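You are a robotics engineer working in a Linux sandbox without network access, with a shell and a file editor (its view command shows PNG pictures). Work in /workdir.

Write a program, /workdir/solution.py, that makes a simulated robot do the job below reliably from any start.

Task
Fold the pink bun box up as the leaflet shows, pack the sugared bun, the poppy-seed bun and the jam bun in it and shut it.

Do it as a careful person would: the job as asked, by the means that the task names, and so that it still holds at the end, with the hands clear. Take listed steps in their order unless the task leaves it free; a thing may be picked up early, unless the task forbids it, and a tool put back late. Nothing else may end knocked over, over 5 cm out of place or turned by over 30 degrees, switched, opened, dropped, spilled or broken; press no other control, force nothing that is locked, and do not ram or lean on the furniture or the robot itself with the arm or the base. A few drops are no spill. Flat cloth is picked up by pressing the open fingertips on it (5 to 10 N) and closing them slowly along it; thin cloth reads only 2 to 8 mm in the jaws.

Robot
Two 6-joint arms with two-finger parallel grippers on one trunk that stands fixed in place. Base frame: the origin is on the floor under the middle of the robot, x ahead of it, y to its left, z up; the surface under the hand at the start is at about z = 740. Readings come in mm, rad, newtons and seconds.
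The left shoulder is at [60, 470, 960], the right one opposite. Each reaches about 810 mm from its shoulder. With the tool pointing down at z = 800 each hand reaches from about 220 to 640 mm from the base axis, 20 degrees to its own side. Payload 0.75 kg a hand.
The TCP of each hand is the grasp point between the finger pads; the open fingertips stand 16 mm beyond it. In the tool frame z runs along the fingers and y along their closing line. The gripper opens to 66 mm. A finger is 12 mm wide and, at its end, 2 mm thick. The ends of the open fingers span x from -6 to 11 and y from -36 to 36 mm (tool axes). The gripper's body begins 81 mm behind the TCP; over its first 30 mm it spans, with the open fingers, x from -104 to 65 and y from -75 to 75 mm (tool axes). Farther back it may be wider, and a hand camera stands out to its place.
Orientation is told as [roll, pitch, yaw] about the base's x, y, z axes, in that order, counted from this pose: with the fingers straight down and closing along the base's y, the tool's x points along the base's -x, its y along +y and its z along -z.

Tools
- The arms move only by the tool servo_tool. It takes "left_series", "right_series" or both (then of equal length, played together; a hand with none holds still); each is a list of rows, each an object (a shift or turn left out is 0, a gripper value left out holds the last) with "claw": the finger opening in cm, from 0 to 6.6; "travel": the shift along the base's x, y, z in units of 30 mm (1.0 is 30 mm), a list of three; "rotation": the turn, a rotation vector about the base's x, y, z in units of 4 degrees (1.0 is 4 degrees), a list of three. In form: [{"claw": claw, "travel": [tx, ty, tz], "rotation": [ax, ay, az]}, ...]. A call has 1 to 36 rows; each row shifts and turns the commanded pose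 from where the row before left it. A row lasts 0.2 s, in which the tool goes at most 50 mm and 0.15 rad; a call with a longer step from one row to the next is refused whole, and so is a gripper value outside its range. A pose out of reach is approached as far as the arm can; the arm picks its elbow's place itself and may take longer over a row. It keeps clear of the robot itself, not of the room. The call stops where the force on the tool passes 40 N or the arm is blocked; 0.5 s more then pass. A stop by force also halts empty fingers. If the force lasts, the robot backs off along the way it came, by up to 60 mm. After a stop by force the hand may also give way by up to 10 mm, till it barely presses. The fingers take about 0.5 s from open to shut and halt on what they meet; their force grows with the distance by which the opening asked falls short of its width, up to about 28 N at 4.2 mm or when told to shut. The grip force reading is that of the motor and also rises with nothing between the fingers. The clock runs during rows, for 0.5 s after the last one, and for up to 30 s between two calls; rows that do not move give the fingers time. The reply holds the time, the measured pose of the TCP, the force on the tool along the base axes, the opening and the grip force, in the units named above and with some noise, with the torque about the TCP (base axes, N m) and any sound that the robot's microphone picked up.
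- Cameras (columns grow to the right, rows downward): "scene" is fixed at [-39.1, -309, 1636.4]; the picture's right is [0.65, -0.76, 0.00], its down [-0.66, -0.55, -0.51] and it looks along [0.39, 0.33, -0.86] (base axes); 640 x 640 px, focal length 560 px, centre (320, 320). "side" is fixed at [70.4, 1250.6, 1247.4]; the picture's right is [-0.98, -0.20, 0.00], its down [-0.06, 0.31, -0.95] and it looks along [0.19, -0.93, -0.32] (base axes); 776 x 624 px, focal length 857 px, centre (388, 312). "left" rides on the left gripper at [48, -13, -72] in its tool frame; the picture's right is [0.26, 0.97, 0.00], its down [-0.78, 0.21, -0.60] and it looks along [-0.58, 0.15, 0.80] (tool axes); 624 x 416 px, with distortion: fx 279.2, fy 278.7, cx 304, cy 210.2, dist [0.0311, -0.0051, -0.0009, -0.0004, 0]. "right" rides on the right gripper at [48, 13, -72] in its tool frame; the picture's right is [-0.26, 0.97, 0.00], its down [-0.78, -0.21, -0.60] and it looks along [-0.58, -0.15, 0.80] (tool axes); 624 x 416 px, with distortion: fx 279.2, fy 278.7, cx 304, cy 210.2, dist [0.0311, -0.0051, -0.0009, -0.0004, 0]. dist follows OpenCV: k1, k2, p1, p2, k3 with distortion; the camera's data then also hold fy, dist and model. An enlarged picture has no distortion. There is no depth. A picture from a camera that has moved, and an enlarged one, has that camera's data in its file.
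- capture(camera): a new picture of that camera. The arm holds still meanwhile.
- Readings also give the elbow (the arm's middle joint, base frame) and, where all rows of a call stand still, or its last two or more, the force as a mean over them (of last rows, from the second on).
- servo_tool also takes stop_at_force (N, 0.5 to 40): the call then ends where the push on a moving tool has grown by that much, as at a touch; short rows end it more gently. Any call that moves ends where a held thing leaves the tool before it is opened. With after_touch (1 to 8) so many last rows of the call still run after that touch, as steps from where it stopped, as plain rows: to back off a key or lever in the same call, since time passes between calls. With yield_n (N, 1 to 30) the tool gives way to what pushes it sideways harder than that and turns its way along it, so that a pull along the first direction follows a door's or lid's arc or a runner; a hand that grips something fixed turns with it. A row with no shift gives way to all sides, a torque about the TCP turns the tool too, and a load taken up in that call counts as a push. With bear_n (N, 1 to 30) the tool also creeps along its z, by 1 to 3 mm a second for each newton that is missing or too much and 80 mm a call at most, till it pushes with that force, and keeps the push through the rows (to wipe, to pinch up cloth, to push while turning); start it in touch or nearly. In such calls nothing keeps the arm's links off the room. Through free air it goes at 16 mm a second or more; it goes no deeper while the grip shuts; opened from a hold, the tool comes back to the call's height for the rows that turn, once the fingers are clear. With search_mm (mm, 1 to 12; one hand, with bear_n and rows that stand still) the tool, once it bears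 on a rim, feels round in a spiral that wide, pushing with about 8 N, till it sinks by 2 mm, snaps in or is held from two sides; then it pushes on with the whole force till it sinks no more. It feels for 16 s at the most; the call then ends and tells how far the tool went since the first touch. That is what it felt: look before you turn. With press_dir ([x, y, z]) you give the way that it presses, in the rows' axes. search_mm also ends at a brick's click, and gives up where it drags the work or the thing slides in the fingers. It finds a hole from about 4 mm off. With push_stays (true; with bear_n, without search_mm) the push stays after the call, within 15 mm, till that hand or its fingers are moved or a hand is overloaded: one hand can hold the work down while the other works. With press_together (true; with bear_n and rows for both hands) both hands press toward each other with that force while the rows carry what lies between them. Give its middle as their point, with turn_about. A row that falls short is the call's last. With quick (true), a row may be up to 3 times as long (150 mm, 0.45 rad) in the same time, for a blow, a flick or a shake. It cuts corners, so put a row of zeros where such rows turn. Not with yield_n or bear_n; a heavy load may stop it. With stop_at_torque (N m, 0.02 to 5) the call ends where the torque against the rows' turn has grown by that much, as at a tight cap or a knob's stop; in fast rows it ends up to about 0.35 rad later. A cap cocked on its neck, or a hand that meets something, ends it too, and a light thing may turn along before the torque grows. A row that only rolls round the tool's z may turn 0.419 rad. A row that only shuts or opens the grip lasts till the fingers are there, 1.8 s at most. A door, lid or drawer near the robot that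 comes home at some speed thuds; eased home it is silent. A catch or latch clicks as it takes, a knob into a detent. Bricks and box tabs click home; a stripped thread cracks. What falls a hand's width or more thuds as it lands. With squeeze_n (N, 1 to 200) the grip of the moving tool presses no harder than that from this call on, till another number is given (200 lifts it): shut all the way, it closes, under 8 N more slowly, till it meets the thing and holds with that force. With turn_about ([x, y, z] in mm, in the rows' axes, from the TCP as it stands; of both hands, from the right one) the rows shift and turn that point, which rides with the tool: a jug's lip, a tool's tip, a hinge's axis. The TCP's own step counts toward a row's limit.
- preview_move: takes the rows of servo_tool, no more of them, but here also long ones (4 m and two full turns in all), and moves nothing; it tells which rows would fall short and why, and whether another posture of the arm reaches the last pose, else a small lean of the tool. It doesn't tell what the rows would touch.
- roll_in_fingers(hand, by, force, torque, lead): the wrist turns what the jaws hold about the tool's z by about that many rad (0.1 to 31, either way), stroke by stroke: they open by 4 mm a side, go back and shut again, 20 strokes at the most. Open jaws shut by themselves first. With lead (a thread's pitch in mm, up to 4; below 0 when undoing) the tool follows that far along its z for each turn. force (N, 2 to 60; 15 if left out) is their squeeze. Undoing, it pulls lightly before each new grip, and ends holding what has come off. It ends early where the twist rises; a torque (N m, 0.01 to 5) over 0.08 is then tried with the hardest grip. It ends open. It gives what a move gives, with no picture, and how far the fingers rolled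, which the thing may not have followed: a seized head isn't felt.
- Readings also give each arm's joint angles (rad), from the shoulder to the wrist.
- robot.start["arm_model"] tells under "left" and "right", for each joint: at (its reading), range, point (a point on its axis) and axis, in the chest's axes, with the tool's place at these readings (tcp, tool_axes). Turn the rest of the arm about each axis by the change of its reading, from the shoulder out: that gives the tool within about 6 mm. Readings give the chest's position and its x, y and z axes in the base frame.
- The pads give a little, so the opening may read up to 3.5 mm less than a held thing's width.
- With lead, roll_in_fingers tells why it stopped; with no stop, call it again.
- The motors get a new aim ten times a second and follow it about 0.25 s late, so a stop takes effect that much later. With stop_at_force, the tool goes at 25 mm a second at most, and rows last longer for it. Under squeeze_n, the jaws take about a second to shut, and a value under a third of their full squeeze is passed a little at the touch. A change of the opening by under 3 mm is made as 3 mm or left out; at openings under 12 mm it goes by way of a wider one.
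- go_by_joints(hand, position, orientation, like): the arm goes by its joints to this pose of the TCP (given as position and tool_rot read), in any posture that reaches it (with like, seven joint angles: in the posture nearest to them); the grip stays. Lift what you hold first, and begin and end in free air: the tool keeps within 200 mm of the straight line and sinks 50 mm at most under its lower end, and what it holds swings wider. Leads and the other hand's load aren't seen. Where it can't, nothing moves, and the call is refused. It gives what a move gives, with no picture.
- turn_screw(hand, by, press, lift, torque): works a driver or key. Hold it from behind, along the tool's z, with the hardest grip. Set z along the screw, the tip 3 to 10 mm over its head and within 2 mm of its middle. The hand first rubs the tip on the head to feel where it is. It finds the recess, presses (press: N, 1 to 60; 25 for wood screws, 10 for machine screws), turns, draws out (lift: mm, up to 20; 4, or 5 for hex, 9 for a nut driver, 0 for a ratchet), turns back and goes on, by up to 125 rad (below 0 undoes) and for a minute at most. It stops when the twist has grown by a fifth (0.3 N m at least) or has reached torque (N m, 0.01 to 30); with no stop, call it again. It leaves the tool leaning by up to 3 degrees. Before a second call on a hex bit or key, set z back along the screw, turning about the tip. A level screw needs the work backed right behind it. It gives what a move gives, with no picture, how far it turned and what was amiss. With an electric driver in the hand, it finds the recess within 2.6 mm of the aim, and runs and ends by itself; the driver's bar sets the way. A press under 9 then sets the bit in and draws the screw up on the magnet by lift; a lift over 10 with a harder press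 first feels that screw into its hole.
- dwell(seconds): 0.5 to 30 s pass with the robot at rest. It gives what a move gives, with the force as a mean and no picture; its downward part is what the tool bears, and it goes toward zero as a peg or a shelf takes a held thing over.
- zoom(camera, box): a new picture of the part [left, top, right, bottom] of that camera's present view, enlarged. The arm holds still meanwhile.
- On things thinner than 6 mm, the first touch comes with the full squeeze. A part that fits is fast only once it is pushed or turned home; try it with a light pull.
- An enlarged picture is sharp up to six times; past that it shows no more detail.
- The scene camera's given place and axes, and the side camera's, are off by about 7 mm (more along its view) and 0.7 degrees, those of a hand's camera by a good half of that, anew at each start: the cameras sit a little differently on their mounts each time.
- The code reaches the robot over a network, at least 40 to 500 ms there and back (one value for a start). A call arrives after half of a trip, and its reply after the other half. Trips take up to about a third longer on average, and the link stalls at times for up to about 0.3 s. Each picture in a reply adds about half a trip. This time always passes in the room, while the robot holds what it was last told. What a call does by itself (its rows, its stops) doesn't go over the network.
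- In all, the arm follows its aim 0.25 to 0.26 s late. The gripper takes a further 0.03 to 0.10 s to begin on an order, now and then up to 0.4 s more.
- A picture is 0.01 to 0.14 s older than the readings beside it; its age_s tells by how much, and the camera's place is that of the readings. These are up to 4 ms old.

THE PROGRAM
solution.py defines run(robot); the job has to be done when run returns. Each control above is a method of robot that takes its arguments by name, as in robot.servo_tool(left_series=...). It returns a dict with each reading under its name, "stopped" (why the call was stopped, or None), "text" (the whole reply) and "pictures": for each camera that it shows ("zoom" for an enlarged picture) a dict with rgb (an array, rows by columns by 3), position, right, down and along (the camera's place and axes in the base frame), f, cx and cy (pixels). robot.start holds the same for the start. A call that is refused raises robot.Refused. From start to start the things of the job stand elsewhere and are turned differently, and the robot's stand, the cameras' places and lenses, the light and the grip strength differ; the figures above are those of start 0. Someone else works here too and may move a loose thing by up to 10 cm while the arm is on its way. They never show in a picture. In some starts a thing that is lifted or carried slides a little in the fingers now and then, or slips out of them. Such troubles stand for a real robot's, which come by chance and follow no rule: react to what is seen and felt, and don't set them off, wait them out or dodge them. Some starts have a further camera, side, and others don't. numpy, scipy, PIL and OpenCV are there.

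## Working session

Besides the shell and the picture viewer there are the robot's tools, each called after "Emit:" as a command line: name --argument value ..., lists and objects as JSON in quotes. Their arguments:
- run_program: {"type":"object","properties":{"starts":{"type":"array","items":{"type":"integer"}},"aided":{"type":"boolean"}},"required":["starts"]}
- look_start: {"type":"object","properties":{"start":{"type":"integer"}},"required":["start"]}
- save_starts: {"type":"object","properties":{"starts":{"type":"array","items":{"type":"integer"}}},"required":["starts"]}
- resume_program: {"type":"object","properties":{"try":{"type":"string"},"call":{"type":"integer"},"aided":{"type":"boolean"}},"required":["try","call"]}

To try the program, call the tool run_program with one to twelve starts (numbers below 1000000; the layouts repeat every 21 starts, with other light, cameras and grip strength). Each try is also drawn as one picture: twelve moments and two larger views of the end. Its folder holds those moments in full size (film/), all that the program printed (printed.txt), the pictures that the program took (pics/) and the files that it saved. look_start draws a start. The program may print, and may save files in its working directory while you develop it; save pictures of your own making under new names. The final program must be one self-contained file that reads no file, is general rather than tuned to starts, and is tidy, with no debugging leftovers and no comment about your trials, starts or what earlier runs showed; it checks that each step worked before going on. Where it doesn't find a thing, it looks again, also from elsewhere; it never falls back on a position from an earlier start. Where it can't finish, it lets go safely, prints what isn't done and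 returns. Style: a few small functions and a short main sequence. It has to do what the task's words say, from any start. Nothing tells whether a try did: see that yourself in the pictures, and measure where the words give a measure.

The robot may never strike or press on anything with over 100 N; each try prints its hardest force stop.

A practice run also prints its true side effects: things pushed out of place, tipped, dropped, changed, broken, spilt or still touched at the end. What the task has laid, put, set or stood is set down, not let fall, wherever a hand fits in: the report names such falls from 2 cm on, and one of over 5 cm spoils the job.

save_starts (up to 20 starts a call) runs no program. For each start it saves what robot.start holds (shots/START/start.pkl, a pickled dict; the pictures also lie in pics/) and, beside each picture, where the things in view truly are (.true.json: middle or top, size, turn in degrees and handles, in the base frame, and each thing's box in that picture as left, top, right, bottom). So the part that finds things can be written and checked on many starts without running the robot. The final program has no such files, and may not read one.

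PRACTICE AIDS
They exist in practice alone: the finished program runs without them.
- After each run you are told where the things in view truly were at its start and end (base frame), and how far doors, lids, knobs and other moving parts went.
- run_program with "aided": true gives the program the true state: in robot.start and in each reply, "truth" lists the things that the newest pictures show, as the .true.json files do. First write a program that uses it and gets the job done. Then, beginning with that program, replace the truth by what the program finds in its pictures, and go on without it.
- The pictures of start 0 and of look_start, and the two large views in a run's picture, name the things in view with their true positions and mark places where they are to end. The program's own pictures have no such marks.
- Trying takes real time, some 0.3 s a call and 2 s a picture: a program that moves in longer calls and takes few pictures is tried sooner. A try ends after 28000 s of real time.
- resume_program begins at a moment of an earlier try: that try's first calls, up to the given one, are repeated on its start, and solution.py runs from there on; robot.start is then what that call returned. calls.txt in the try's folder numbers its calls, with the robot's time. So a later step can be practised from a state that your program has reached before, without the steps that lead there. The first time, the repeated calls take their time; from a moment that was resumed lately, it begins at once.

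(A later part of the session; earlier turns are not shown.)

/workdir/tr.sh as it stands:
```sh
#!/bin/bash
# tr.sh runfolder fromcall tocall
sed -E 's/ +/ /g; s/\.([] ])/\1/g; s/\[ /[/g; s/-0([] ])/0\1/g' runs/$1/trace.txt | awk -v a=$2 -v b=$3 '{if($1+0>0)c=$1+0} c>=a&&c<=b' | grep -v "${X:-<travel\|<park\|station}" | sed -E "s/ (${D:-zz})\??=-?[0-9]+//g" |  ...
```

```bash
cd /workdir; ls; ls runs | tail -30; wc -l dev/*.py final.py; X=zzz W=170 ./tr.sh 112_start253 600 700
```

```text
__pycache__
b.sh
dev
dev_096
dev_105
ends.py
final.py
final_105.py
last.sh
lg.sh
mk.sh
mont.py
old
ph.sh
pics
runs
short.sh
shots
sm.sh
solution.py
start0
tr.sh
109_start238
109_start239
109_start240
109_start242
109_start243
110_start223
110_start224
110_start225
110_start226
110_start228
110_start230
110_start231
110_start233
110_start241
110_start250
110_start255
110_start260
111_start226
112_start211
112_start215
112_start244
112_start245
112_start246
112_start247
112_start248
112_start249
112_start251
112_start252
112_start253
112_start254
    11 dev/b1.py
    12 dev/bump.py
    75 dev/bun.py
   339 dev/core.py
    21 dev/d1.py
     8 dev/d2.py
   165 dev/dbg.py
     9 dev/e1.py
    29 dev/e10.py
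    18 dev/e2.py
    22 dev/e3.py
    29 dev/e4.py
    32 dev/e5.py
    29 dev/e6.py
    12 dev/e7.py
    40 dev/e8.py
    20 dev/e9.py
   351 dev/eye.py
    48 dev/fault.py
    29 dev/feas.py
    71 dev/geo.py
    15 dev/hue.py
    16 dev/kin0.py
     3 dev/lagstat.py
     7 dev/lay.py
    97 dev/lib0.py
   248 dev/lid.py
    17 dev/lockstat.py
   134 dev/main.py
     3 dev/off.py
   314 dev/ops.py
    10 dev/ovl.py
    25 dev/park.py
    14 dev/pinstat.py
    23 dev/plan.py
     9 dev/r1.py
     9 dev/r2.py
     9 dev/r3.py
    12 dev/r4.py
     7 dev/r5.py
    11 dev/refuse.py
    31 dev/rep.py
   327 dev/rig.py
    17 dev/s1.py
    21 dev/s2.py
    29 dev/s3.py
    12 dev/s4.py
    44 dev/s5.py
    37 dev/s6.py
   103 dev/s7.py
    14 dev/s7_b.py
   113 dev/s7_old.py
     8 dev/sub.py
    33 dev/sv.py
     6 dev/svfail.py
    18 dev/t1.py
    21 dev/t2.py
    27 dev/t3.py
    45 dev/t4.py
    17 dev/t5.py
    16 dev/t6.py
    26 dev/t7.py
     7 dev/t8.py
     9 dev/t9.py
    19 dev/top.py
    72 dev/vis0.py
   104 dev/x0.py
  1788 final.py
  5317 total
 600 settle<travel<travel r tip[5 -158 97] off[-1 0 0] F[-1 -2 0] w65.5 | [367 192 741] -1 t0 front=88 lbe=92 lfe=-12 rbe?=92 rfe=90 rt=8 ri=92
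 601 settle<travel<travel r tip[6 -157 98] off[0 1 1] F[-1 0 0] w65.5 | [367 192 741] -1 t0 front=88 lbe=92 lfe=-12 rbe?=92 rfe=90 rt=8 ri=92
 602 settle<travel<travel r tip[4 -158 97] off[-2 0 0] F[-3 -1 0] w65.5 | [367 192 741] -1 t0 front=88 lbe=92 lfe=-12 rbe?=92 rfe=90 rt=8 ri=92
 603 settle<travel<travel r tip[7 -158 97] off[1 0 0] F[0 1 1] w65.5 | [367 192 741] -1 t0 front=88 lbe=92 lfe=-12 rbe?=92 rfe=90 rt=8 ri=92
 604 look<locate<approach<crease_outer right True 193 / 194 s14 err[-6 4 1] rfe+9
 605 settle<crease_outer<crease_side r tip[6 -156 25] off[0 -2 0] F[-1 -2 -1] w65.5 | [367 192 741] -1 t0 front=88 lbe=92 lfe=-12 rbe=92 rfe=90 rt=8 ri=92
 606 settle<crease_outer<crease_side r tip[6 -154 25] off[0 0 0] F[-3 -3 0] w65.5 | [367 192 741] -1 t0 front=88 lbe=92 lfe=-12 rbe=92 rfe=90 rt=8 ri=92
 607 crease_outer<crease_side r tip[7 -154 21] off[1 -2 -1] F[0 -1 2] w65.0 | [367 192 741] -1 t0 front=88 lbe=92 lfe=-12 rbe=92 rfe=90 rt=8 ri=92
 608 crease_outer<crease_side r tip[5 -147 21] off[-1 -1 0] F[-3 -10 2] w65.9 | [367 192 741] -1 t0 front=88 lbe=92 lfe=-12 rbe=92 rfe=90 rt=8 ri=92
 609 crease_outer<crease_side r tip[6 -146 30] off[0 -1 -4] F[1 -3 0] w65.9 | [367 192 741] 0 t0 front=88 lbe=92 lfe=-12 rbe=92 rfe=90 ro=9 rt=8 ri=92
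 610 crease_outer<crease_side r tip[13 -99 85] off[7 -5 2] F[-2 -4 4] w65.5 | [368 193 741] 0 t0 front=88 lbe=92 lfe=-12 rbe=92 rfe=90 ro=73 rt=8 ri=92
 612 crease_outer<crease_side r tip[8 -157 131] off[2 -1 0] F[4 3 -1] w65.5 | [368 193 741] 0 t0 front=88 lbe=92 lfe=-12 rbe?=92 rfe=90 ro=28 rt=7 ri=92
 SEARCH<check 614 1s [361 195 0] err[-7 2 0] rfe+9
 614 look<check<crease_outer<crease_side right True 188 / 188 s13 err[-6 3 0] rfe+9
 614 look<check<crease_outer<crease_side scene True 323 / 326 s12 err[-6 3 0] rfe+10
 615 rise<station<park r tip[5 -156 132] off[2 1 1] F[2 2 0] w65.5 | [368 193 741] 0 t0 front=88 lbe=92 lfe=-12 rbe?=92 rfe=90 ro=28 rt=7 ri=92
 617 rise<station<park r tip[-93 -595 281] off[1 1 1] F[1 0 0] w65.5 | [368 192 741] 0 t0 front=88 lbe=92 lfe=-12 rbe=92 rfe=90 ro?=28 rt?=7 ri?=92
 619 let_go<park l tip[12 75 5] off[1 0 1] F[0 0 1] w14.1 | [369 191 741] 0 t0 front=88 lbe=92 lfe=-12 rbe=92 rfe=90 ro?=28 rt?=7 ri?=92
 620 let_go<park l tip[12 123 81] off[1 -2 1] F[-1 -1 0] w14.1 | [369 191 741] 0 t0 front=88 lbe=92 lfe=-12 rbe=92 rfe=90 ro?=28 rt?=7 ri?=92
 621 rise<station<park l tip[11 124 110] off[0 -1 0] F[0 0 -2] w65.9 | [369 191 741] 0 t0 front=88 lbe=92 lfe=-12 rbe=92 rfe=90 ro?=28 rt?=7 ri?=92
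 623 rise<station<park l tip[-89 204 283] off[2 -1 3] F[0 -1 0] w65.9 | [369 191 741] 0 t0 front=88 lbe=92 lfe=-12 rbe?=92 rfe=90 ro?=28 rt?=7 ri=92
OK 6 c=624 t=1096 [369 191 741] 0 t0 front?=88 lbe?=92 lfe?=-12 rbe?=92 rfe?=90 ro?=28 rt?=7 ri?=92 | err[-7 5 0] 
 627 settle<travel<travel l tip[63 105 88] off[1 2 2] F[-6 2 0] w50.0 | [369 191 741] 0 t0 front=88 lbe=92 lfe=-12 rbe=92 rfe?=90 ro?=28 rt?=7 ri?=92
 628 settle<travel<travel l tip[64 103 85] off[2 0 -1] F[4 -2 0] w50.0 | [369 191 741] 0 t0 front=88 lbe=92 lfe=-12 rbe=92 rfe?=90 ro?=28 rt?=7 ri?=92
 629 settle<travel<travel l tip[61 105 85] off[-1 1 -1] F[-4 1 0] w50.0 | [369 191 741] 0 t0 front=88 lbe=92 lfe=-12 rbe=92 rfe?=90 ro?=28 rt?=7 ri?=92
 630 settle<travel<travel l tip[63 104 85] off[0 0 -1] F[1 -1 -1] w50.0 | [369 191 741] 0 t0 front=88 lbe=92 lfe=-12 rbe=92 rfe?=90 ro?=28 rt?=7 ri?=92
 631 settle<travel<travel l tip[62 103 86] off[-1 -1 0] F[0 0 -1] w50.0 | [369 191 741] 0 t0 front=88 lbe=92 lfe=-12 rbe=92 rfe?=90 ro?=28 rt?=7 ri?=92
 632 look<locate<approach<raise_back left True 110 / 121 s18 err[-7 4 0] 
 633 settle<raise_back<close_side l tip[61 105 40] off[-1 1 -1] F[-4 2 -1] w30.0 | [369 191 741] 0 t0 front=88 lbe=92 lfe=-12 rbe=92 rfe?=90 ro?=28 rt?=7 ri?=92
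 634 settle<raise_back<close_side l tip[64 103 41] off[1 -1 1] F[3 -1 -1] w30.0 | [369 191 741] 0 t0 front=88 lbe=92 lfe=-12 rbe=92 rfe?=90 ro?=28 rt?=7 ri?=92
 635 settle<raise_back<close_side l tip[63 103 41] off[1 0 0] F[3 0 -2] w30.0 | [369 191 741] 0 t0 front=88 lbe=92 lfe=-12 rbe=92 rfe?=90 ro?=28 rt?=7 ri?=92
 636 settle<raise_back<close_side l tip[63 104 42] off[0 0 1] F[-4 1 1] w30.0 | [369 191 741] 0 t0 front=88 lbe=92 lfe=-12 rbe=92 rfe?=90 ro?=28 rt?=7 ri?=92
 637 settle<raise_back<close_side l tip[64 104 41] off[1 0 0] F[2 0 -2] w30.0 | [369 191 741] 0 t0 front=88 lbe=92 lfe=-12 rbe=92 rfe?=90 ro?=28 rt?=7 ri?=92
 638 grip<clamp<raise_back<close_side l tip[64 103 41] off[1 0 0] F[3 -1 0] w0.9 | [370 191 741] 0 t0 front=88 lbe=90 lfe=-12 rbe=92 rfe?=90 ro?=28 rt?=7 ri?=92
 639 raise_back<close_side l tip[13 102 9] off[-1 -1 -2] F[0 -1 2] w0.9 | [371 190 742] 1 t0 front=88 back=89 lbe=89 lfe=-12 rbe=92 rfe=90 ro?=28 rt?=7 ri?=92
 640 grip<clamp<raise_back<close_side l tip[13 102 9] off[-1 -2 -2] F[0 0 2] w0.9 | [371 190 741] 0 t0 front=88 back=89 lbe=89 lfe=-12 rbe=92 rfe=90 ro?=28 rt?=7 ri?=92
 641 look<look<raise_back<close_side scene True 211 / 218 s10 err[-6 3 1] rfe+6
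 642 raise_back<close_side l tip[11 105 6] off[-1 -1 -1] F[-1 1 6] w0.9 | [371 190 741] 0 t0 front=88 back=92 lbe=89 lfe=-12 rbe=92 rfe?=90 ro?=28 rt?=7 ri?=92
 643 look<look<raise_back<close_side scene True 234 / 237 s6 err[-6 3 1] 
 644 raise_back<close_side l tip[11 105 6] off[-1 -1 -3] F[1 0 1] w0.9 | [372 190 741] 1 t0 front=88 back=92 lbe=89 lfe=-12 rbe=92 rfe?=90 ro?=28 rt?=7 ri?=92
 645 look<look<raise_back<close_side scene True 225 / 240 s9 err[-7 3 0] 
 648 settle<travel<travel r tip[18 -190 102] off[0 2 1] F[0 0 0] w65.5 | [372 190 741] 1 t0 front=88 back=92 lbe=89 lfe=-12 rbe?=92 rfe?=90 ro?=28 rt=7 ri=92
 649 settle<travel<travel r tip[19 -192 101] off[1 0 1] F[1 1 0] w65.5 | [372 190 741] 1 t0 front=88 back=92 lbe=89 lfe=-12 rbe?=92 rfe?=90 ro?=28 rt=7 ri=92
 650 settle<travel<travel r tip[19 -192 100] off[1 0 0] F[-1 -1 0] w65.5 | [372 190 741] 1 t0 front=88 back=92 lbe=89 lfe=-12 rbe?=92 rfe?=90 ro?=28 rt=7 ri=92
 651 settle<travel<travel r tip[17 -192 100] off[-1 -1 -1] F[1 1 -1] w65.5 | [372 190 741] 1 t0 front=88 back=92 lbe=89 lfe=-12 rbe?=92 rfe?=90 ro?=28 rt=7 ri=92
 652 settle<travel<travel r tip[19 -191 102] off[1 1 2] F[3 2 -2] w65.5 | [372 190 741] 1 t0 front=88 back=92 lbe=89 lfe=-12 rbe?=92 rfe?=90 ro?=28 rt=7 ri=92
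 653 look<locate<approach<raise_wall right True 76 / 88 s1 err[-6 3 0] 
 654 settle<raise_wall<lock_wall r tip[18 -142 46] off[0 -1 1] F[-1 -1 0] w65.5 | [372 190 741] 1 t0 front?=88 back?=92 lbe=89 lfe=-12 rbe=92 rfe=90 ro=34 rt=7 ri=98
 655 settle<raise_wall<lock_wall r tip[18 -142 45] off[0 -1 1] F[-3 -3 0] w65.5 | [372 190 741] 1 t0 front?=88 back?=92 lbe=89 lfe=-12 rbe=92 rfe=90 ro=34 rt=7 ri=98
 656 settle<raise_wall<lock_wall r tip[18 -141 45] off[0 1 0] F[0 -1 0] w65.5 | [372 190 741] 1 t0 front?=88 back?=92 lbe=89 lfe=-12 rbe=92 rfe=90 ro=34 rt=7 ri=100
 657 raise_wall<lock_wall<close_side r tip[-4 -106 57] off[7 -5 -4] F[1 -2 -1] w65.7 | [373 191 743] 1 t1 front?=88 back?=92 lbe=89 lfe=-12 rw=-3 rbe=92 rfe=90 ro=80 rt=6
 658 raise_wall<lock_wall<close_side r tip[-3 -106 47] off[6 -3 -2] F[1 1 22] w65.9 | [375 192 741] 2 t0 front?=88 back?=92 lbe=89 lfe=-12 rbe=92 rfe=90 ro=81 rt=10 ri=11
 659 raise_wall<lock_wall<close_side r tip[-3 -103 48] off[5 -2 -5] F[2 4 5] w65.9 | [375 192 741] 2 t0 front?=88 back?=92 lbe=89 lfe=-12 rbe=89 rfe=90 ro=82 ri=118
 660 let_go<lock_wall<close_side l tip[11 107 7] off[-1 1 -2] F[-2 1 1] w0.9 | [375 192 741] 2 t0 front?=88 back?=92 lbe=89 lfe=-12 rbe=89 rfe=90 ro=82 rt=2 ri=117
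 661 grip<let_go<lock_wall<close_side l tip[12 106 8] off[0 1 -1] F[1 0 -1] w33.8 | [373 192 742] 3 t1 front?=88 back?=92 lbe=89 lfe=-12 rbe=89 rfe=90 ro=82 rt=7 ri=112
 662 let_go<lock_wall<close_side l tip[-28 105 87] off[0 -1 -3] F[1 -3 -3] w33.8 | [372 192 742] 3 t1 front?=88 back?=92 lbe=89 lfe=-12 rbe=89 rfe=90 ro=82 rt=7 ri=112
 663 rise<travel<travel l tip[-28 107 255] off[0 1 2] F[-3 2 -1] w33.8 | [372 192 742] 4 t1 front=88 back=91 lbe?=89 lfe?=-12 rbe=89 rfe=90 ro=82 rt=7 ri=112
 665 settle<travel<travel l tip[14 -55 90] off[-3 -1 0] F[-1 0 -1] w0.0 | [371 192 741] 4 t0 front=88 back=91 lbe=89 lfe?=-12 rbe=89 rfe=90 ro=82 rt=7 ri=112
 666 settle<travel<travel l tip[16 -55 90] off[-1 -1 0] F[0 1 -1] w0.0 | [371 192 741] 4 t0 front=88 back=91 lid=-2 lbe=89 lfe?=-12 rbe=89 rfe=90 ro=82 rt=8 ri=112
 667 settle<travel<travel l tip[16 -55 90] off[-1 -1 0] F[0 1 -1] w0.0 | [371 192 741] 4 t0 front=88 back=91 lid=-2 lbe=89 lfe?=-12 rbe=89 rfe=90 ro=82 rt=8 ri=112
 668 settle<travel<travel l tip[17 -55 90] off[0 -1 0] F[1 -1 0] w0.0 | [371 192 741] 4 t0 front=88 back=91 lid=-2 lbe=89 lfe?=-12 rbe=89 rfe=90 ro=82 rt=8 ri=112
 STOP 669 row 17 (left hand): the force on the tool passed its limit at 40 N (the reading [-1 0 1] [-1 -2 0]
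 TROUBLE 669 move<tuck_inner<lock_wall stopped in row 17 (left hand): the force on the tool passed its limit at 40 N (the readings are from after the stop); the commanded
 672 grip<let_go<park<withdraw l tip[43 -80 53] off[0 -1 2] F[-1 0 3] w33.8 | [394 178 741] 3 t0 front=88 back=86 lbe=89 lfe?=-12 rbe=92 rfe=90 ro=85 rt=8 ri=116
 673 let_go<park<withdraw l tip[11 -19 107] off[-3 2 -7] F[-1 0 0] w34.0 | [394 178 741] 3 t0 front=88 back=79 lbe=89 lfe?=-12 rbe=88 rfe=90 ro=85 rt=8 ri=109
 674 rise<station<park l tip[12 -18 248] off[-2 3 -5] F[0 1 -3] w65.9 | [394 178 741] 3 t0 front=88 back=78 lbe?=89 lfe?=-12 rbe=88 rfe=90 ro=85 rt=8 ri=108
 SWING 674 place<station<park left 198 0 [485 364 1110]
 676 rise<station<park l tip[-90 211 283] off[1 2 3] F[2 0 1] w65.9 | [394 178 741] 3 t0 front=88 back=78 lbe=88 lfe?=-12 rbe=88 rfe=90 ro=85 rt=8 ri=107
 678 let_go<park<withdraw r tip[8 -197 84] off[-1 0 -3] F[0 1 -1] w65.5 | [404 180 780] 5 t46 front=88 back=46 lbe?=88 lfe=-12 rbe=85 rfe=90 ro=48 rt=7 ri=93
 679 rise<station<park r tip[9 -197 252] off[-1 0 -1] F[2 1 0] w65.5 | [404 180 780] 5 t46 front=88 back=46 lbe?=88 lfe=-12 rbe=85 rfe=90 ro=48 rt=7 ri=93
 681 rise<station<park r tip[-109 -590 281] off[1 0 1] F[-2 1 -1] w65.5 | [404 180 780] 5 t46 front?=88 back?=46 lbe?=88 lfe?=-12 rbe?=85 rfe?=90 ro?=48 rt?=7 ri?=93
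 686 rise<station<park l tip[-71 122 262] off[2 0 2] F[0 -1 -1] w65.9 | [404 180 780] 5 t46 front=88 back=46 lbe=88 lfe=-12 rbe?=85 rfe=90 ro=48 rt?=7 ri=93
 688 rise<station<park l tip[-90 210 282] off[1 1 2] F[0 -1 -2] w65.9 | [404 180 780] 5 t46 front=88 back=46 lbe=88 lfe=-12 rbe?=85 rfe=90 ro?=48 rt?=7 ri=93
 693 rise<station<park r tip[-80 -212 260] off[0 0 0] F[-1 -3 -2] w65.5 | [404 180 780] 5 t46 front=88 back=46 lbe?=88 lfe=-12 rbe=85 rfe=90 ro=48 rt=7 ri=93
 695 rise<station<park r tip[-108 -590 280] off[1 1 0] F[1 0 0] w65.5 | [404 180 780] 5 t46 front?=88 back?=46 lbe?=88 lfe?=-12 rbe?=85 rfe?=90 ro?=48 rt?=7 ri?=93
 SEARCH<review 697 3s [427 180 7] err[23 0 2] 
 697 look<review left False 125 / 265 s58 err[23 0 2] 
 697 look<review right False 71 / 119 s25 err[23 0 2] 
 697 look<review scene False 87 / 402 s78 err[23 0 2] 
 TROUBLE 697 review the box is not to be seen | [404 180 780] 5 t46 front?=88 back?=46 lbe?=88 lfe?=-12 rbe?=85 rfe?=90 ro?=48 rt?=7 ri?=93
```

```bash
cd /workdir; cat dev/ops.py
```

```text
# ---------------------------------------------------------------- folding

# For each flap that lies on the table: where its edge is taken, which way the hand's bulk faces, how far it is rocked.
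EDGES = {'left back ear': ((79, 151.8), vec(1, 0, 0), 38), 'right back ear': ((79, -151.8), vec(1, 0, 0), 38),
         'right inner': ((-28, -232.8), vec(1, 0, 0), 35), 'front': ((-114.7, 22), vec(0, 1, 0), 28),
         'left inner': ((-6, 231), vec(-1, 0, 0), 30)}


def pinch_path(box, crease, tilt):
    """One pad finds a flat flap's edge while the other fingertip presses on the card; then the hand rocks back."""
    edge, bulk, top = EDGES[crease]
    out, bulk = box.R @ PANELS[crease][2], box.R @ bulk

    def tilted(angle):
        return between(out, UP, angle) * 33, aim(between(-UP, out, angle), bulk)

    def finding(angle, gap, height=0, down=0, inward=0):
        half, R = tilted(angle)
        return Pose(box.at(*edge, height) + out * gap - half, R, 66, -UP * down - out * inward)

    def rocking(angle):
        half, R = tilted(angle)
        return Pose(box.at(*edge, CARD) - out * 67 + half, R, 52, -UP * 22)

    return ([finding(-4, 4, 12), finding(-4, 4, 5), finding(-4, 3, 0, 3), finding(-4, -1, 0, 3, 2),
             finding(tilt, -1, 0, 3, 1), finding(tilt, -1, 0, 22)],
            [rocking(angle) for angle in np.arange(tilt + 0.5, 3, 0.5)], [rocking(angle) for angle in np.linspace(6, top, 5)])


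def raised(box, crease):
    return box.angles[crease] > 0.3 * EDGES[crease][2] - 2


def pinch_up(rig, crease):
    """Raise a flap's edge off the table, unless it stands off it already."""
    arm, top = rig.arms['left'], EDGES[crease][2]
    for tilt in (-1.2, -0.6, -1.8, -1.2):
        if raised(rig.box, crease):
            return
        rig.approach('left', pinch_path(rig.box, crease, tilt)[0][0], 25)
        find, lift, rock = pinch_path(rig.box, crease, tilt)
        rig.hands.settle({'left': find[1]})
        rig.move({'left': find[2:]}, step=2)
        rig.hands.grip('left', 52, 6)
        rig.move({'left': lift}, may_stop=True)
        held = arm.width > 56
        if held:
            rig.move({'left': rock}, turn=4, may_stop=True, squeeze_n=12)
            rig.hands.wait(2)
        rig.move({'left': arm.goal.moved(push=-UP * 5)}, may_stop=True)
        rig.hands.grip('left', 66)
        rig.move({'left': [arm.goal.moved(UP * 8 + rig.box.R @ PANELS[crease][2] * 8), find[0].moved(UP * 40)]})
        rig.eyes.expect(crease, held * (top * 0.55 - 4), 6)
        rig.eyes.loosen(4, 2)
        rig.locate('left')
    if not raised(rig.box, crease):
        raise Trouble(f'the {crease} does not come up')


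def sweep_path(box, crease, end, leans, pitch):
    """One pad takes a flap's raised edge along and lays the flap over."""
    (_, at, out, _), (edge, bulk, _) = PANELS[crease], EDGES[crease]
    length, start = (vec(*edge, 0) - at) @ out, min(box.angles[crease] * 0.75, 45)
    hinge, out, bulk = box.at(*(edge - out[:2] * length), CARD / 2), box.R @ out, box.R @ bulk
    below = min((length * sind(start) - 0.5) / sind(84 - leans[0]), 0.3 * length)

    def pad(angle, gap=0, press=0, height=0):
        lean = np.interp(angle, (50, 178), leans)
        R = aim(between(between(-UP, -out, lean), bulk, pitch), bulk)
        outer, along = R[:, 1] * np.sign(R[:, 1] @ out), between(out, UP, angle)
        depth = np.interp(angle, (50 - leans[0], 80 - leans[0], 178), (below, 0.3 * length, 0.42 * length))
        point = hinge + along * length - between(out, UP, max(angle, 84 - lean)) * depth + out * gap
        point[2] = max(point[2], TABLE + 4.9 * abs(R[2, 0]) + 2.3 * abs(outer[2]) + CARD * 2 * angle / 180) + height
        claw = np.interp(angle, (90, 140), (66, 36))
        return Pose(point - outer * claw / 2, R, claw, -along * press)

    return [pad(start, 13, 0, 10), pad(start, 12)] + [pad(a, 0, np.interp(a, (40, 70), (3, 0))) for a in np.linspace(start, end, 14)]


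SWEEP_LEANS = (((2, 2), 0), ((2, 30), 0), ((14, 30), 0), ((14, 30), 20), ((20, 45), 22), ((28, 48), 30))


def sweep_over(rig, name, crease, end, seconds, options):
    """Fold a flap far over while the other hand holds the base, so that it springs back to upright."""
    pinch_up(rig, crease)
    rig.park(name)
    hold(rig, OTHER[name], 26)
    choice = options[rig.first_in_reach(name, [sweep_path(rig.box, crease, end, *option) for option in options])]
    path = sweep_path(rig.box, crease, end, *choice)
    rig.approach(name, path[0], then=path)
    path = sweep_path(rig.box, crease, end, *choice)
    rig.hands.settle({name: path[1]})
    rig.move({name: path[2:]}, step=8)
    rig.hands.wait(seconds)
    rig.move({name: [pose.moved(UP * 3) for pose in path[:6:-1]] + [path[6].moved(UP * 50)]}, step=15)


def straddle(leading, trailing, R):
    """The pose with one pad at a point, and the other so far from it along the closing line (a vector)."""
    return Pose(leading + trailing / 2, R, np.linalg.norm(trailing))


def roll_path(hinge, out, inward, fingers, bulk, radius):
    """One finger sweeps a standing flap round its crease while the other backs the panel that bears it."""
    R = aim(fingers, bulk)
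    path = []
    for angle in (-55, -20, 10, 40, 70, 100, 125, 145, 160, 168):
        point = between(out, inward, angle) * np.interp(angle, (100, 160), (radius, 29))
        behind = np.interp(angle, (100, 160, 176), (14, 4, 1))
        path.append(straddle(hinge + point, -inward * max(point @ inward + behind, 2), R))
    return path


def ear_path(box, side, lean):
    out, front = box.v * SIDES[side], box.turns[NAMES.index('front')]
    return roll_path(box.on('front', -53.5 - 28, 103.5 * SIDES[side]), out, front[:, 2], between(front[:, 0], -out, lean), -out, 29)


def roll_ear(rig, side):
    lean = (28, 38)[rig.first_in_reach(side, [ear_path(rig.box, side, lean) for lean in (28, 38)])]
    rig.approach(side, ear_path(rig.box, side, lean)[0].drawn_back(45))
    path = ear_path(rig.box, side, lean)
    rig.hands.settle({side: path[0]})
    rig.move({side: path[1:]}, step=10)
    rig.move({side: [path[-1].moved(rig.box.u * 20, 66), path[-1].moved(rig.box.u * 20 + UP * 60, 66)]})
    rig.check(side, f'{side} front ear')


def crank_pose(box, angle):
    """The jaws hold the left back ear and carry it round the back wall's crease, pressing the box on the table."""
    point = box.folded({'back': angle, 'left back ear': 90}).on('left back ear', 53.5 + 9, 103.5 + 40)
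    R = aim(between(-UP, box.u, np.interp(angle, (0, 56, 75), (-32, 24, 26))), -box.u)
    down, back = np.interp(angle, (0, 8, 30, 60), (12, 22, 12, 9)), np.interp(angle, (0, 8, 30), (0, 4, 0))
    return Pose(point, R, 0, -UP * down - box.u * back)


def raise_back(rig):
    """Stand the back wall up and keep it so."""
    start = max(rig.box.angles['back'], 0)
    rig.approach('left', crank_pose(rig.box, start).moved(UP * 45, 50), 15)
    box, angle = rig.box, 89
    path = [crank_pose(box, a) for a in np.linspace(start, angle, 12)]
    rig.hands.settle({'left': [path[0].moved(UP * 30, 36), path[0].moved(claw=30)]})
    rig.clamp('left', ONE_LAYER)
    rig.move({'left': path}, step=4)
    rig.clamp('left', ONE_LAYER)
    rig.eyes.expect('left back ear', 90, 3)
    rig.eyes.expect('back', 85, 6)
    rig.eyes.loosen(5, 3)
    for _ in range(2):
        if not rig.look('scene'):
            rig.eyes.track(rig.view_from_above('right'))
        short = np.clip(89.5 - rig.box.angles['back'], -6, 10)
        if abs(short) < 1.2:
            return
        angle += short
        rig.move({'left': crank_pose(box, angle)})
        rig.eyes.expect('back', 89, 2)
        rig.eyes.loosen(1.5, 1)
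    rig.look('scene')


# The outer fingertip (outward from the side wall's crease, height), the opening's pitch, and the push down.
INNER_SWEEP = [(138, 16, 0, 0), (137, 3, 0, 0), (125, 3, 0, 0), (121, 15, 0, 0), (114, 30, 3, 0), (99, 45, 6, 0), (83, 49, 8, 0),
               (68, 48, 12, 0), (51, 43, 16, 0), (39, 31, 18, 0), (33, 17, 18, 0), (31, 7, 18, 2)]


def inner_path(box, side):
    out = box.v * SIDES[side]
    return [Pose(box.at(6, 105.7 * SIDES[side], height) + out * far, aim(between(between(-UP, -out, 25), box.u, pitch), box.u),
                 0, -UP * down) for far, height, pitch, down in INNER_SWEEP]


def crease_inner(rig, side):
    """Lay the inner wall over, so that it stays standing."""
    path = inner_path(rig.box, side)
    rig.approach(side, path[0].moved(UP * 60, 66), 30, path)
    path = inner_path(rig.box, side)
    rig.hands.settle({side: [path[0].moved(UP * 30), path[1]]})
    rig.move({side: path[2:]}, step=8, turn=4)
    rig.hands.wait(5)
    rig.move({side: [pose.moved() for pose in path[-2:5:-1]] + [path[6].moved(UP * 50, 66)]}, step=12)
    rig.eyes.expect(f'{side} top', 9, 2)
    rig.check(side, f'{side} inner')


def wall_pose(box, side, finger, u, far, height, lean, roll, yaw=0, down=0, inward=0):
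    """The open hand comes from outside a side wall, with the corner of its upper (1) or lower (-1) finger at a point."""
    out = box.v * SIDES[side]
    ahead, along = between(-out, box.u, yaw), between(box.u, out, yaw)
    above = between(ahead, UP, lean)
    bulk = between(along, above, roll)
    corner = between(above, -along, roll) * 33 - bulk * 4.9 * min(roll / 20, 1)
    point = box.at(u, 105.7 * SIDES[side], height) + out * far
    return Pose(point - corner * finger, aim(between(-UP, ahead, lean), bulk), 66, -UP * down - out * inward)


def crease_outer(rig, side):
    """Wedge a fingertip under the outer wall's end and lift it once, so that it stays off the table."""
    def pose(angle, radius, press=0, down=0):
        far, height = radius * cosd(angle), level + radius * sind(angle)
        return wall_pose(rig.box, side, -1, 6, far, height, 38, 0, 0, down + press * sind(angle), press * cosd(angle))

    level = 1.3
    rig.approach(side, pose(0, 78).moved(UP * 75), 10)
    rig.hands.settle({side: [pose(0, 76).moved(UP * 25), pose(0, 74).moved(UP * 3)]})
    rig.move({side: pose(0, 73, 0, 4)}, step=2)
    level += rig.arms[side].pose().tip[2] - pose(0, 73).tip[2]
    rig.move({side: [pose(0, 72, 3, 2), pose(0, 66, 5, 2)]}, step=1.5)
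    rig.move({side: [pose(2, 66, 5), pose(6, 66, 5), pose(12, 66, 4)]}, step=2)
    rig.move({side: [pose(angle, 64, 3) for angle in range(22, 80, 11)]}, step=6)
    rig.hands.wait(1)
    rig.move({side: [pose(60, 66), pose(40, 72), pose(25, 85), pose(25, 85).moved(UP * 75)]}, step=12)
    rig.check(side, f'{side} outer')


# The outer wall's angle, the lower fingertip's distance from its crease, the hand's lean and roll.
WALL_RISE = [(18, 85, 54, 0), (18, 58, 54, 0), (30, 55, 57, 0), (40, 55, 57, 5), (50, 53, 57, 18), (60, 51, 60, 30),
             (70, 48, 64, 40), (80, 46, 67, 48), (90, 45, 70, 53)]


def rise_path(box, side):
    return [wall_pose(box, side, -1, 18, along * cosd(angle) + sind(angle), CARD / 2 + along * sind(angle) - cosd(angle), lean, roll)
            for angle, along, lean, roll in WALL_RISE]


# The upper fingertip's place (outward from the crease, height), the hand's yaw, its push down and inward.
TOP_TOUCH = [(-8, 68, -1, 0, 0), (-8, 65, 0, 6, 0)]
TOP_BEND = [(-9, 65, 7, 12, 1), (-10, 64, 9, 17, 3), (-12, 63, 10, 20, 4), (-13, 62, 10, 24, 3), (-13, 61, 10, 28, 2)]
TOP_KEEP = [(-13, 63, 7, 14, 2), (-12, 64, 3, 9, 1)]
TOP_AFRESH = [(-11, 66, 2, 0, 0), (-11, 70, 2, 0, 0), (-11, 65, 2, 2, 0), (-11, 64, 2, 7, 1)]
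TOP_LOCK = [(-11, 63, 4, 15, 3), (-12, 62, 7, 21, 3), (-12, 62, 9, 25, 2), (-13, 61, 10, 29, 2), (-13, 61, 10, 32, 2),
            (-13, 61, 10, 34, 1), (-13, 61, 10, 37, 1)]


def top_path(box, side, rows):
    """The upper finger's edge presses on the wall's top while the lower finger backs the wall."""
    return [wall_pose(box, side, 1, -38, far, height, 65, 60, *rest) for far, height, *rest in rows]


def home_path(box, side):
    """From inside the box, the shut fingers swing the inner wall down against the ears."""
    out = box.v * SIDES[side]
    R = aim(between(between(-UP, out, 40), box.u, 15), -box.u)
    return [Pose(box.at(17, 105.7 * SIDES[side], height) + out * far, R, 0, out * push) for far, height, push in
            ((-52, 90, 0), (-48, 64, 0), (-42, 42, 0), (-30, 26, 1), (-22, 20, 0), (-14, 14, 1), (-7, 12, 3), (-4, 12, 4))]


def raise_wall(rig, side):
    """Stand the outer wall up and bend its top over the ears."""
    path = rise_path(rig.box, side)
    rig.approach(side, path[0].drawn_back(30).moved(UP * 30), 20, path + top_path(rig.box, side, TOP_BEND))
    path = rise_path(rig.box, side)
    rig.hands.settle({side: path[:2]}, step=10)
    rig.move({side: path[2:]}, step=6, turn=4)
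    rig.move({side: top_path(rig.box, side, TOP_TOUCH + TOP_BEND)}, step=3, turn=4)
    rig.move({side: top_path(rig.box, side, TOP_KEEP)}, step=3)
    rig.eyes.expect(f'{side} outer', 88, 3)


def press_home(rig, side, path):
    """Press on the wall's top and on the inner wall until its tabs click into the base."""
    far, box = OTHER[side], rig.box
    for _ in range(2):
        if rig.hands.clicked or rig.arms[far].lag() > 8:
            return
        rig.move({side: top_path(box, side, TOP_AFRESH)}, step=3)
        rig.move({far: path[5:]}, step=3)
        for pose, pusher in zip(top_path(box, side, TOP_LOCK), (7, 7, 7, 6, 6, 5, 5)):
            rig.move({side: pose, far: path[pusher]}, step=3, may_stop=True, stop_at_force=40)
            rig.hands.wait(1.5)
            if rig.hands.clicked or max(arm.lag() for arm in rig.arms.values()) > 12:
                return
        rig.move({far: path[4], side: top_path(box, side, TOP_KEEP[-1:])}, step=5)


def note_locked(rig, side):
    rig.locked.add(side)
    for crease in ('outer', 'top', 'inner', 'back ear', 'front ear'):
        rig.eyes.expect(f'{side} {crease}', 90, 1)
    rig.eyes.expect('front', 90, 1)
    rig.eyes.expect('back', 87, 2)


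def tuck_inner(rig, side):
    """The far hand reaches into the box, helps the inner wall home and comes out again."""
    far, path = OTHER[side], home_path(rig.box, side)
    rig.travel(far, path[0], 40, path)
    rig.move({far: path[1:5]}, step=6)
    press_home(rig, side, path)
    pusher = rig.arms[far].goal.moved(UP * 10 - rig.box.v * SIDES[side] * 25)
    rig.move({far: [pusher, pusher.drawn_back(90), pusher.drawn_back(95).moved(claw=34)]})


def lock_wall(rig, side):
    rig.hands.clicked = False
    try:
        raise_wall(rig, side)
        rig.let_go(OTHER[side])
        if not rig.hands.clicked:
            tuck_inner(rig, side)
        presser = rig.arms[side].goal
        rig.move({side: [presser.moved(), presser.moved(UP * 15), presser.moved(UP * 15).drawn_back(60)]}, step=8)
    finally:
        if rig.hands.clicked:
            note_locked(rig, side)
    if side not in rig.locked:
        for crease, angle in (('outer', 52), ('top', 33), ('inner', 80)):
            rig.eyes.expect(f'{side} {crease}', angle, 8)
        raise Trouble(f'the {side} wall does not click home')
    rig.eyes.loosen(5, 3)
    rig.check(OTHER[side], f'{side} outer', LOCKED)
```

```bash
cd /workdir; X=zzz W=230 ./tr.sh 112_start253 654 670; ls runs/112_start253 runs/112_start253/pics | head -80; cat dev/fault.py
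```

```text
 654 settle<raise_wall<lock_wall r tip[18 -142 46] off[0 -1 1] F[-1 -1 0] w65.5 | [372 190 741] 1 t0 front?=88 back?=92 lbe=89 lfe=-12 rbe=92 rfe=90 ro=34 rt=7 ri=98
 655 settle<raise_wall<lock_wall r tip[18 -142 45] off[0 -1 1] F[-3 -3 0] w65.5 | [372 190 741] 1 t0 front?=88 back?=92 lbe=89 lfe=-12 rbe=92 rfe=90 ro=34 rt=7 ri=98
 656 settle<raise_wall<lock_wall r tip[18 -141 45] off[0 1 0] F[0 -1 0] w65.5 | [372 190 741] 1 t0 front?=88 back?=92 lbe=89 lfe=-12 rbe=92 rfe=90 ro=34 rt=7 ri=100
 657 raise_wall<lock_wall<close_side r tip[-4 -106 57] off[7 -5 -4] F[1 -2 -1] w65.7 | [373 191 743] 1 t1 front?=88 back?=92 lbe=89 lfe=-12 rw=-3 rbe=92 rfe=90 ro=80 rt=6 ri=92
 658 raise_wall<lock_wall<close_side r tip[-3 -106 47] off[6 -3 -2] F[1 1 22] w65.9 | [375 192 741] 2 t0 front?=88 back?=92 lbe=89 lfe=-12 rbe=92 rfe=90 ro=81 rt=10 ri=110
 659 raise_wall<lock_wall<close_side r tip[-3 -103 48] off[5 -2 -5] F[2 4 5] w65.9 | [375 192 741] 2 t0 front?=88 back?=92 lbe=89 lfe=-12 rbe=89 rfe=90 ro=82 ri=118
 660 let_go<lock_wall<close_side l tip[11 107 7] off[-1 1 -2] F[-2 1 1] w0.9 | [375 192 741] 2 t0 front?=88 back?=92 lbe=89 lfe=-12 rbe=89 rfe=90 ro=82 rt=2 ri=117
 661 grip<let_go<lock_wall<close_side l tip[12 106 8] off[0 1 -1] F[1 0 -1] w33.8 | [373 192 742] 3 t1 front?=88 back?=92 lbe=89 lfe=-12 rbe=89 rfe=90 ro=82 rt=7 ri=112
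 662 let_go<lock_wall<close_side l tip[-28 105 87] off[0 -1 -3] F[1 -3 -3] w33.8 | [372 192 742] 3 t1 front?=88 back?=92 lbe=89 lfe=-12 rbe=89 rfe=90 ro=82 rt=7 ri=112
 663 rise<travel<travel l tip[-28 107 255] off[0 1 2] F[-3 2 -1] w33.8 | [372 192 742] 4 t1 front=88 back=91 lbe?=89 lfe?=-12 rbe=89 rfe=90 ro=82 rt=7 ri=112
 665 settle<travel<travel l tip[14 -55 90] off[-3 -1 0] F[-1 0 -1] w0.0 | [371 192 741] 4 t0 front=88 back=91 lbe=89 lfe?=-12 rbe=89 rfe=90 ro=82 rt=7 ri=112
 666 settle<travel<travel l tip[16 -55 90] off[-1 -1 0] F[0 1 -1] w0.0 | [371 192 741] 4 t0 front=88 back=91 lid=-2 lbe=89 lfe?=-12 rbe=89 rfe=90 ro=82 rt=8 ri=112
 667 settle<travel<travel l tip[16 -55 90] off[-1 -1 0] F[0 1 -1] w0.0 | [371 192 741] 4 t0 front=88 back=91 lid=-2 lbe=89 lfe?=-12 rbe=89 rfe=90 ro=82 rt=8 ri=112
 668 settle<travel<travel l tip[17 -55 90] off[0 -1 0] F[1 -1 0] w0.0 | [371 192 741] 4 t0 front=88 back=91 lid=-2 lbe=89 lfe?=-12 rbe=89 rfe=90 ro=82 rt=8 ri=112
 STOP 669 row 17 (left hand): the force on the tool passed its limit at 40 N (the reading [-1 0 1] [-1 -2 0]
 TROUBLE 669 move<tuck_inner<lock_wall stopped in row 17 (left hand): the force on the tool passed its limit at 40 N (the readings are from after the stop); the commanded pose is now the me | [396 178 741] 2 t0 front=88 back=85 lb
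runs/112_start253:
calls.txt
ck_0.pkl
ck_1.pkl
ck_2.pkl
ck_3.pkl
ck_4.pkl
ck_5.pkl
ck_6.pkl
d01_locate.pkl
d02_review.pkl
d03_locate.pkl
d04_review.pkl
d05_review.pkl
d06_review.pkl
d07_review.pkl
d08_review.pkl
film
film.png
log.txt
margins.txt
pics
printed.txt
solution.py
trace.txt
v01_302right.png
v02_303scene.png
v03_trouble.png
v04_530left.png
v05_531scene.png
v06_trouble.png
v07_trouble.png
v08_697left.png
v09_697right.png
v10_697scene.png
v11_712left.png
v12_712right.png

runs/112_start253/pics:
000_left.json
000_left.png
000_right.json
000_right.png
000_scene.json
000_scene.png
000_side.json
000_side.png
005_left.json
005_left.png
007_right.json
007_right.png
008_scene.json
008_scene.png
016_left.json
016_left.png
018_left.json
018_left.png
021_left.json
021_left.png
023_left.json
023_left.png
025_left.json
025_left.png
036_right.json
036_right.png
038_right.json
038_right.png
041_right.json
041_right.png
043_right.json
043_right.png
045_right.json
045_right.png
049_right.json
049_right.png
064_left.json
064_left.png
074_right.json
074_right.png
089_left.json


# ---------------------------------------------------------------- dev only: faults
FAULT = dict(box=True, slip=True, rng=None, n=0)
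_attempt = attempt
def attempt(rig, step, creases):
    F = FAULT; names = [s for s in steps()]
    if F['rng'] is None:
        F['rng'] = rng = np.random.default_rng(int(abs(sum(rig.robot.start['left_position']) * 1000 + sum(rig.robot.start['right_position']) * 10)))
        F['at'] = set(rng.choice([1, 2, 3, 4, 5, 6, 7, 8, 9, 10, 11, 12, 13, 14], 2, replace=False)) if F['box'] else set()
        F['drop'] = {rng.choice(list(BUN_PLACES)): rng.random()} if F['slip'] else {}
        log('PLAN', F['at'], F['drop'])
    i = F['n']; F['n'] += 1; rng = F['rng']
    if i in F['at']:
        old = rig.box
        for _ in range(200):
            d = between(vec(1, 0, 0), vec(0, 1, 0), rng.uniform(0, 360)) * rng.uniform(45, 95); d[2] = rng.uniform(-10, 10)
            new = Box(old.place + d, old.angles); S = new.surface()
            if rig.platter.gap(S) > 15 and S[:, 0].min() > 190 and 310 < new.place[0] < 420 and 20 < new.place[1] < 290: break
        else: d = None
        if d is not None:
            try:
                (drag if i <= 2 else carry)(rig, old.place + d)
            except (Trouble, rig.robot.Refused) as e:
                log('  FAULT could not move', e); _withdraw(rig)
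            log('  FAULT moved', i, rig.robot.calls, old.place, '->', rig.box.place, rig.robot.folds()[:22])
            rig.eyes.forget(PLACE, vec(2, 2, 1), old.place)
    return _attempt(rig, step, creases)
_deliver = deliver
def deliver(rig, kind, grasp):
    part = FAULT['drop'].pop(kind, None)
    if part is None: return _deliver(rig, kind, grasp)
    move, count = rig.move, [0]
    def faulty(paths, **kw):
        path = paths.get('right')
        if isinstance(path, list) and sys._getframe(1).f_code.co_name == 'deliver':
            count[0] += 1
            if count[0] == (1 if part < 0.6 else 2):
                x = (part / 0.6 if part < 0.6 else (part - 0.6) / 0.4) * len(path); k = int(x)
                before = path[k - 1] if k else rig.arms['right'].goal
                move({'right': path[:k] + [before.toward(path[k], x - k)]}, **kw)
                rig.hands.grip('right', 66); rig.hands.grip('right', 0, 3.5)
                log('  FAULT slip', kind, rig.robot.calls, (rig.arms['right'].goal.tip - rig.box.origin) @ rig.box.R)
                raise Trouble('the held thing left the tool')
        return move(paths, **kw)
    rig.move = faulty
    try: _deliver(rig, kind, grasp)
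    finally: rig.move = move
```

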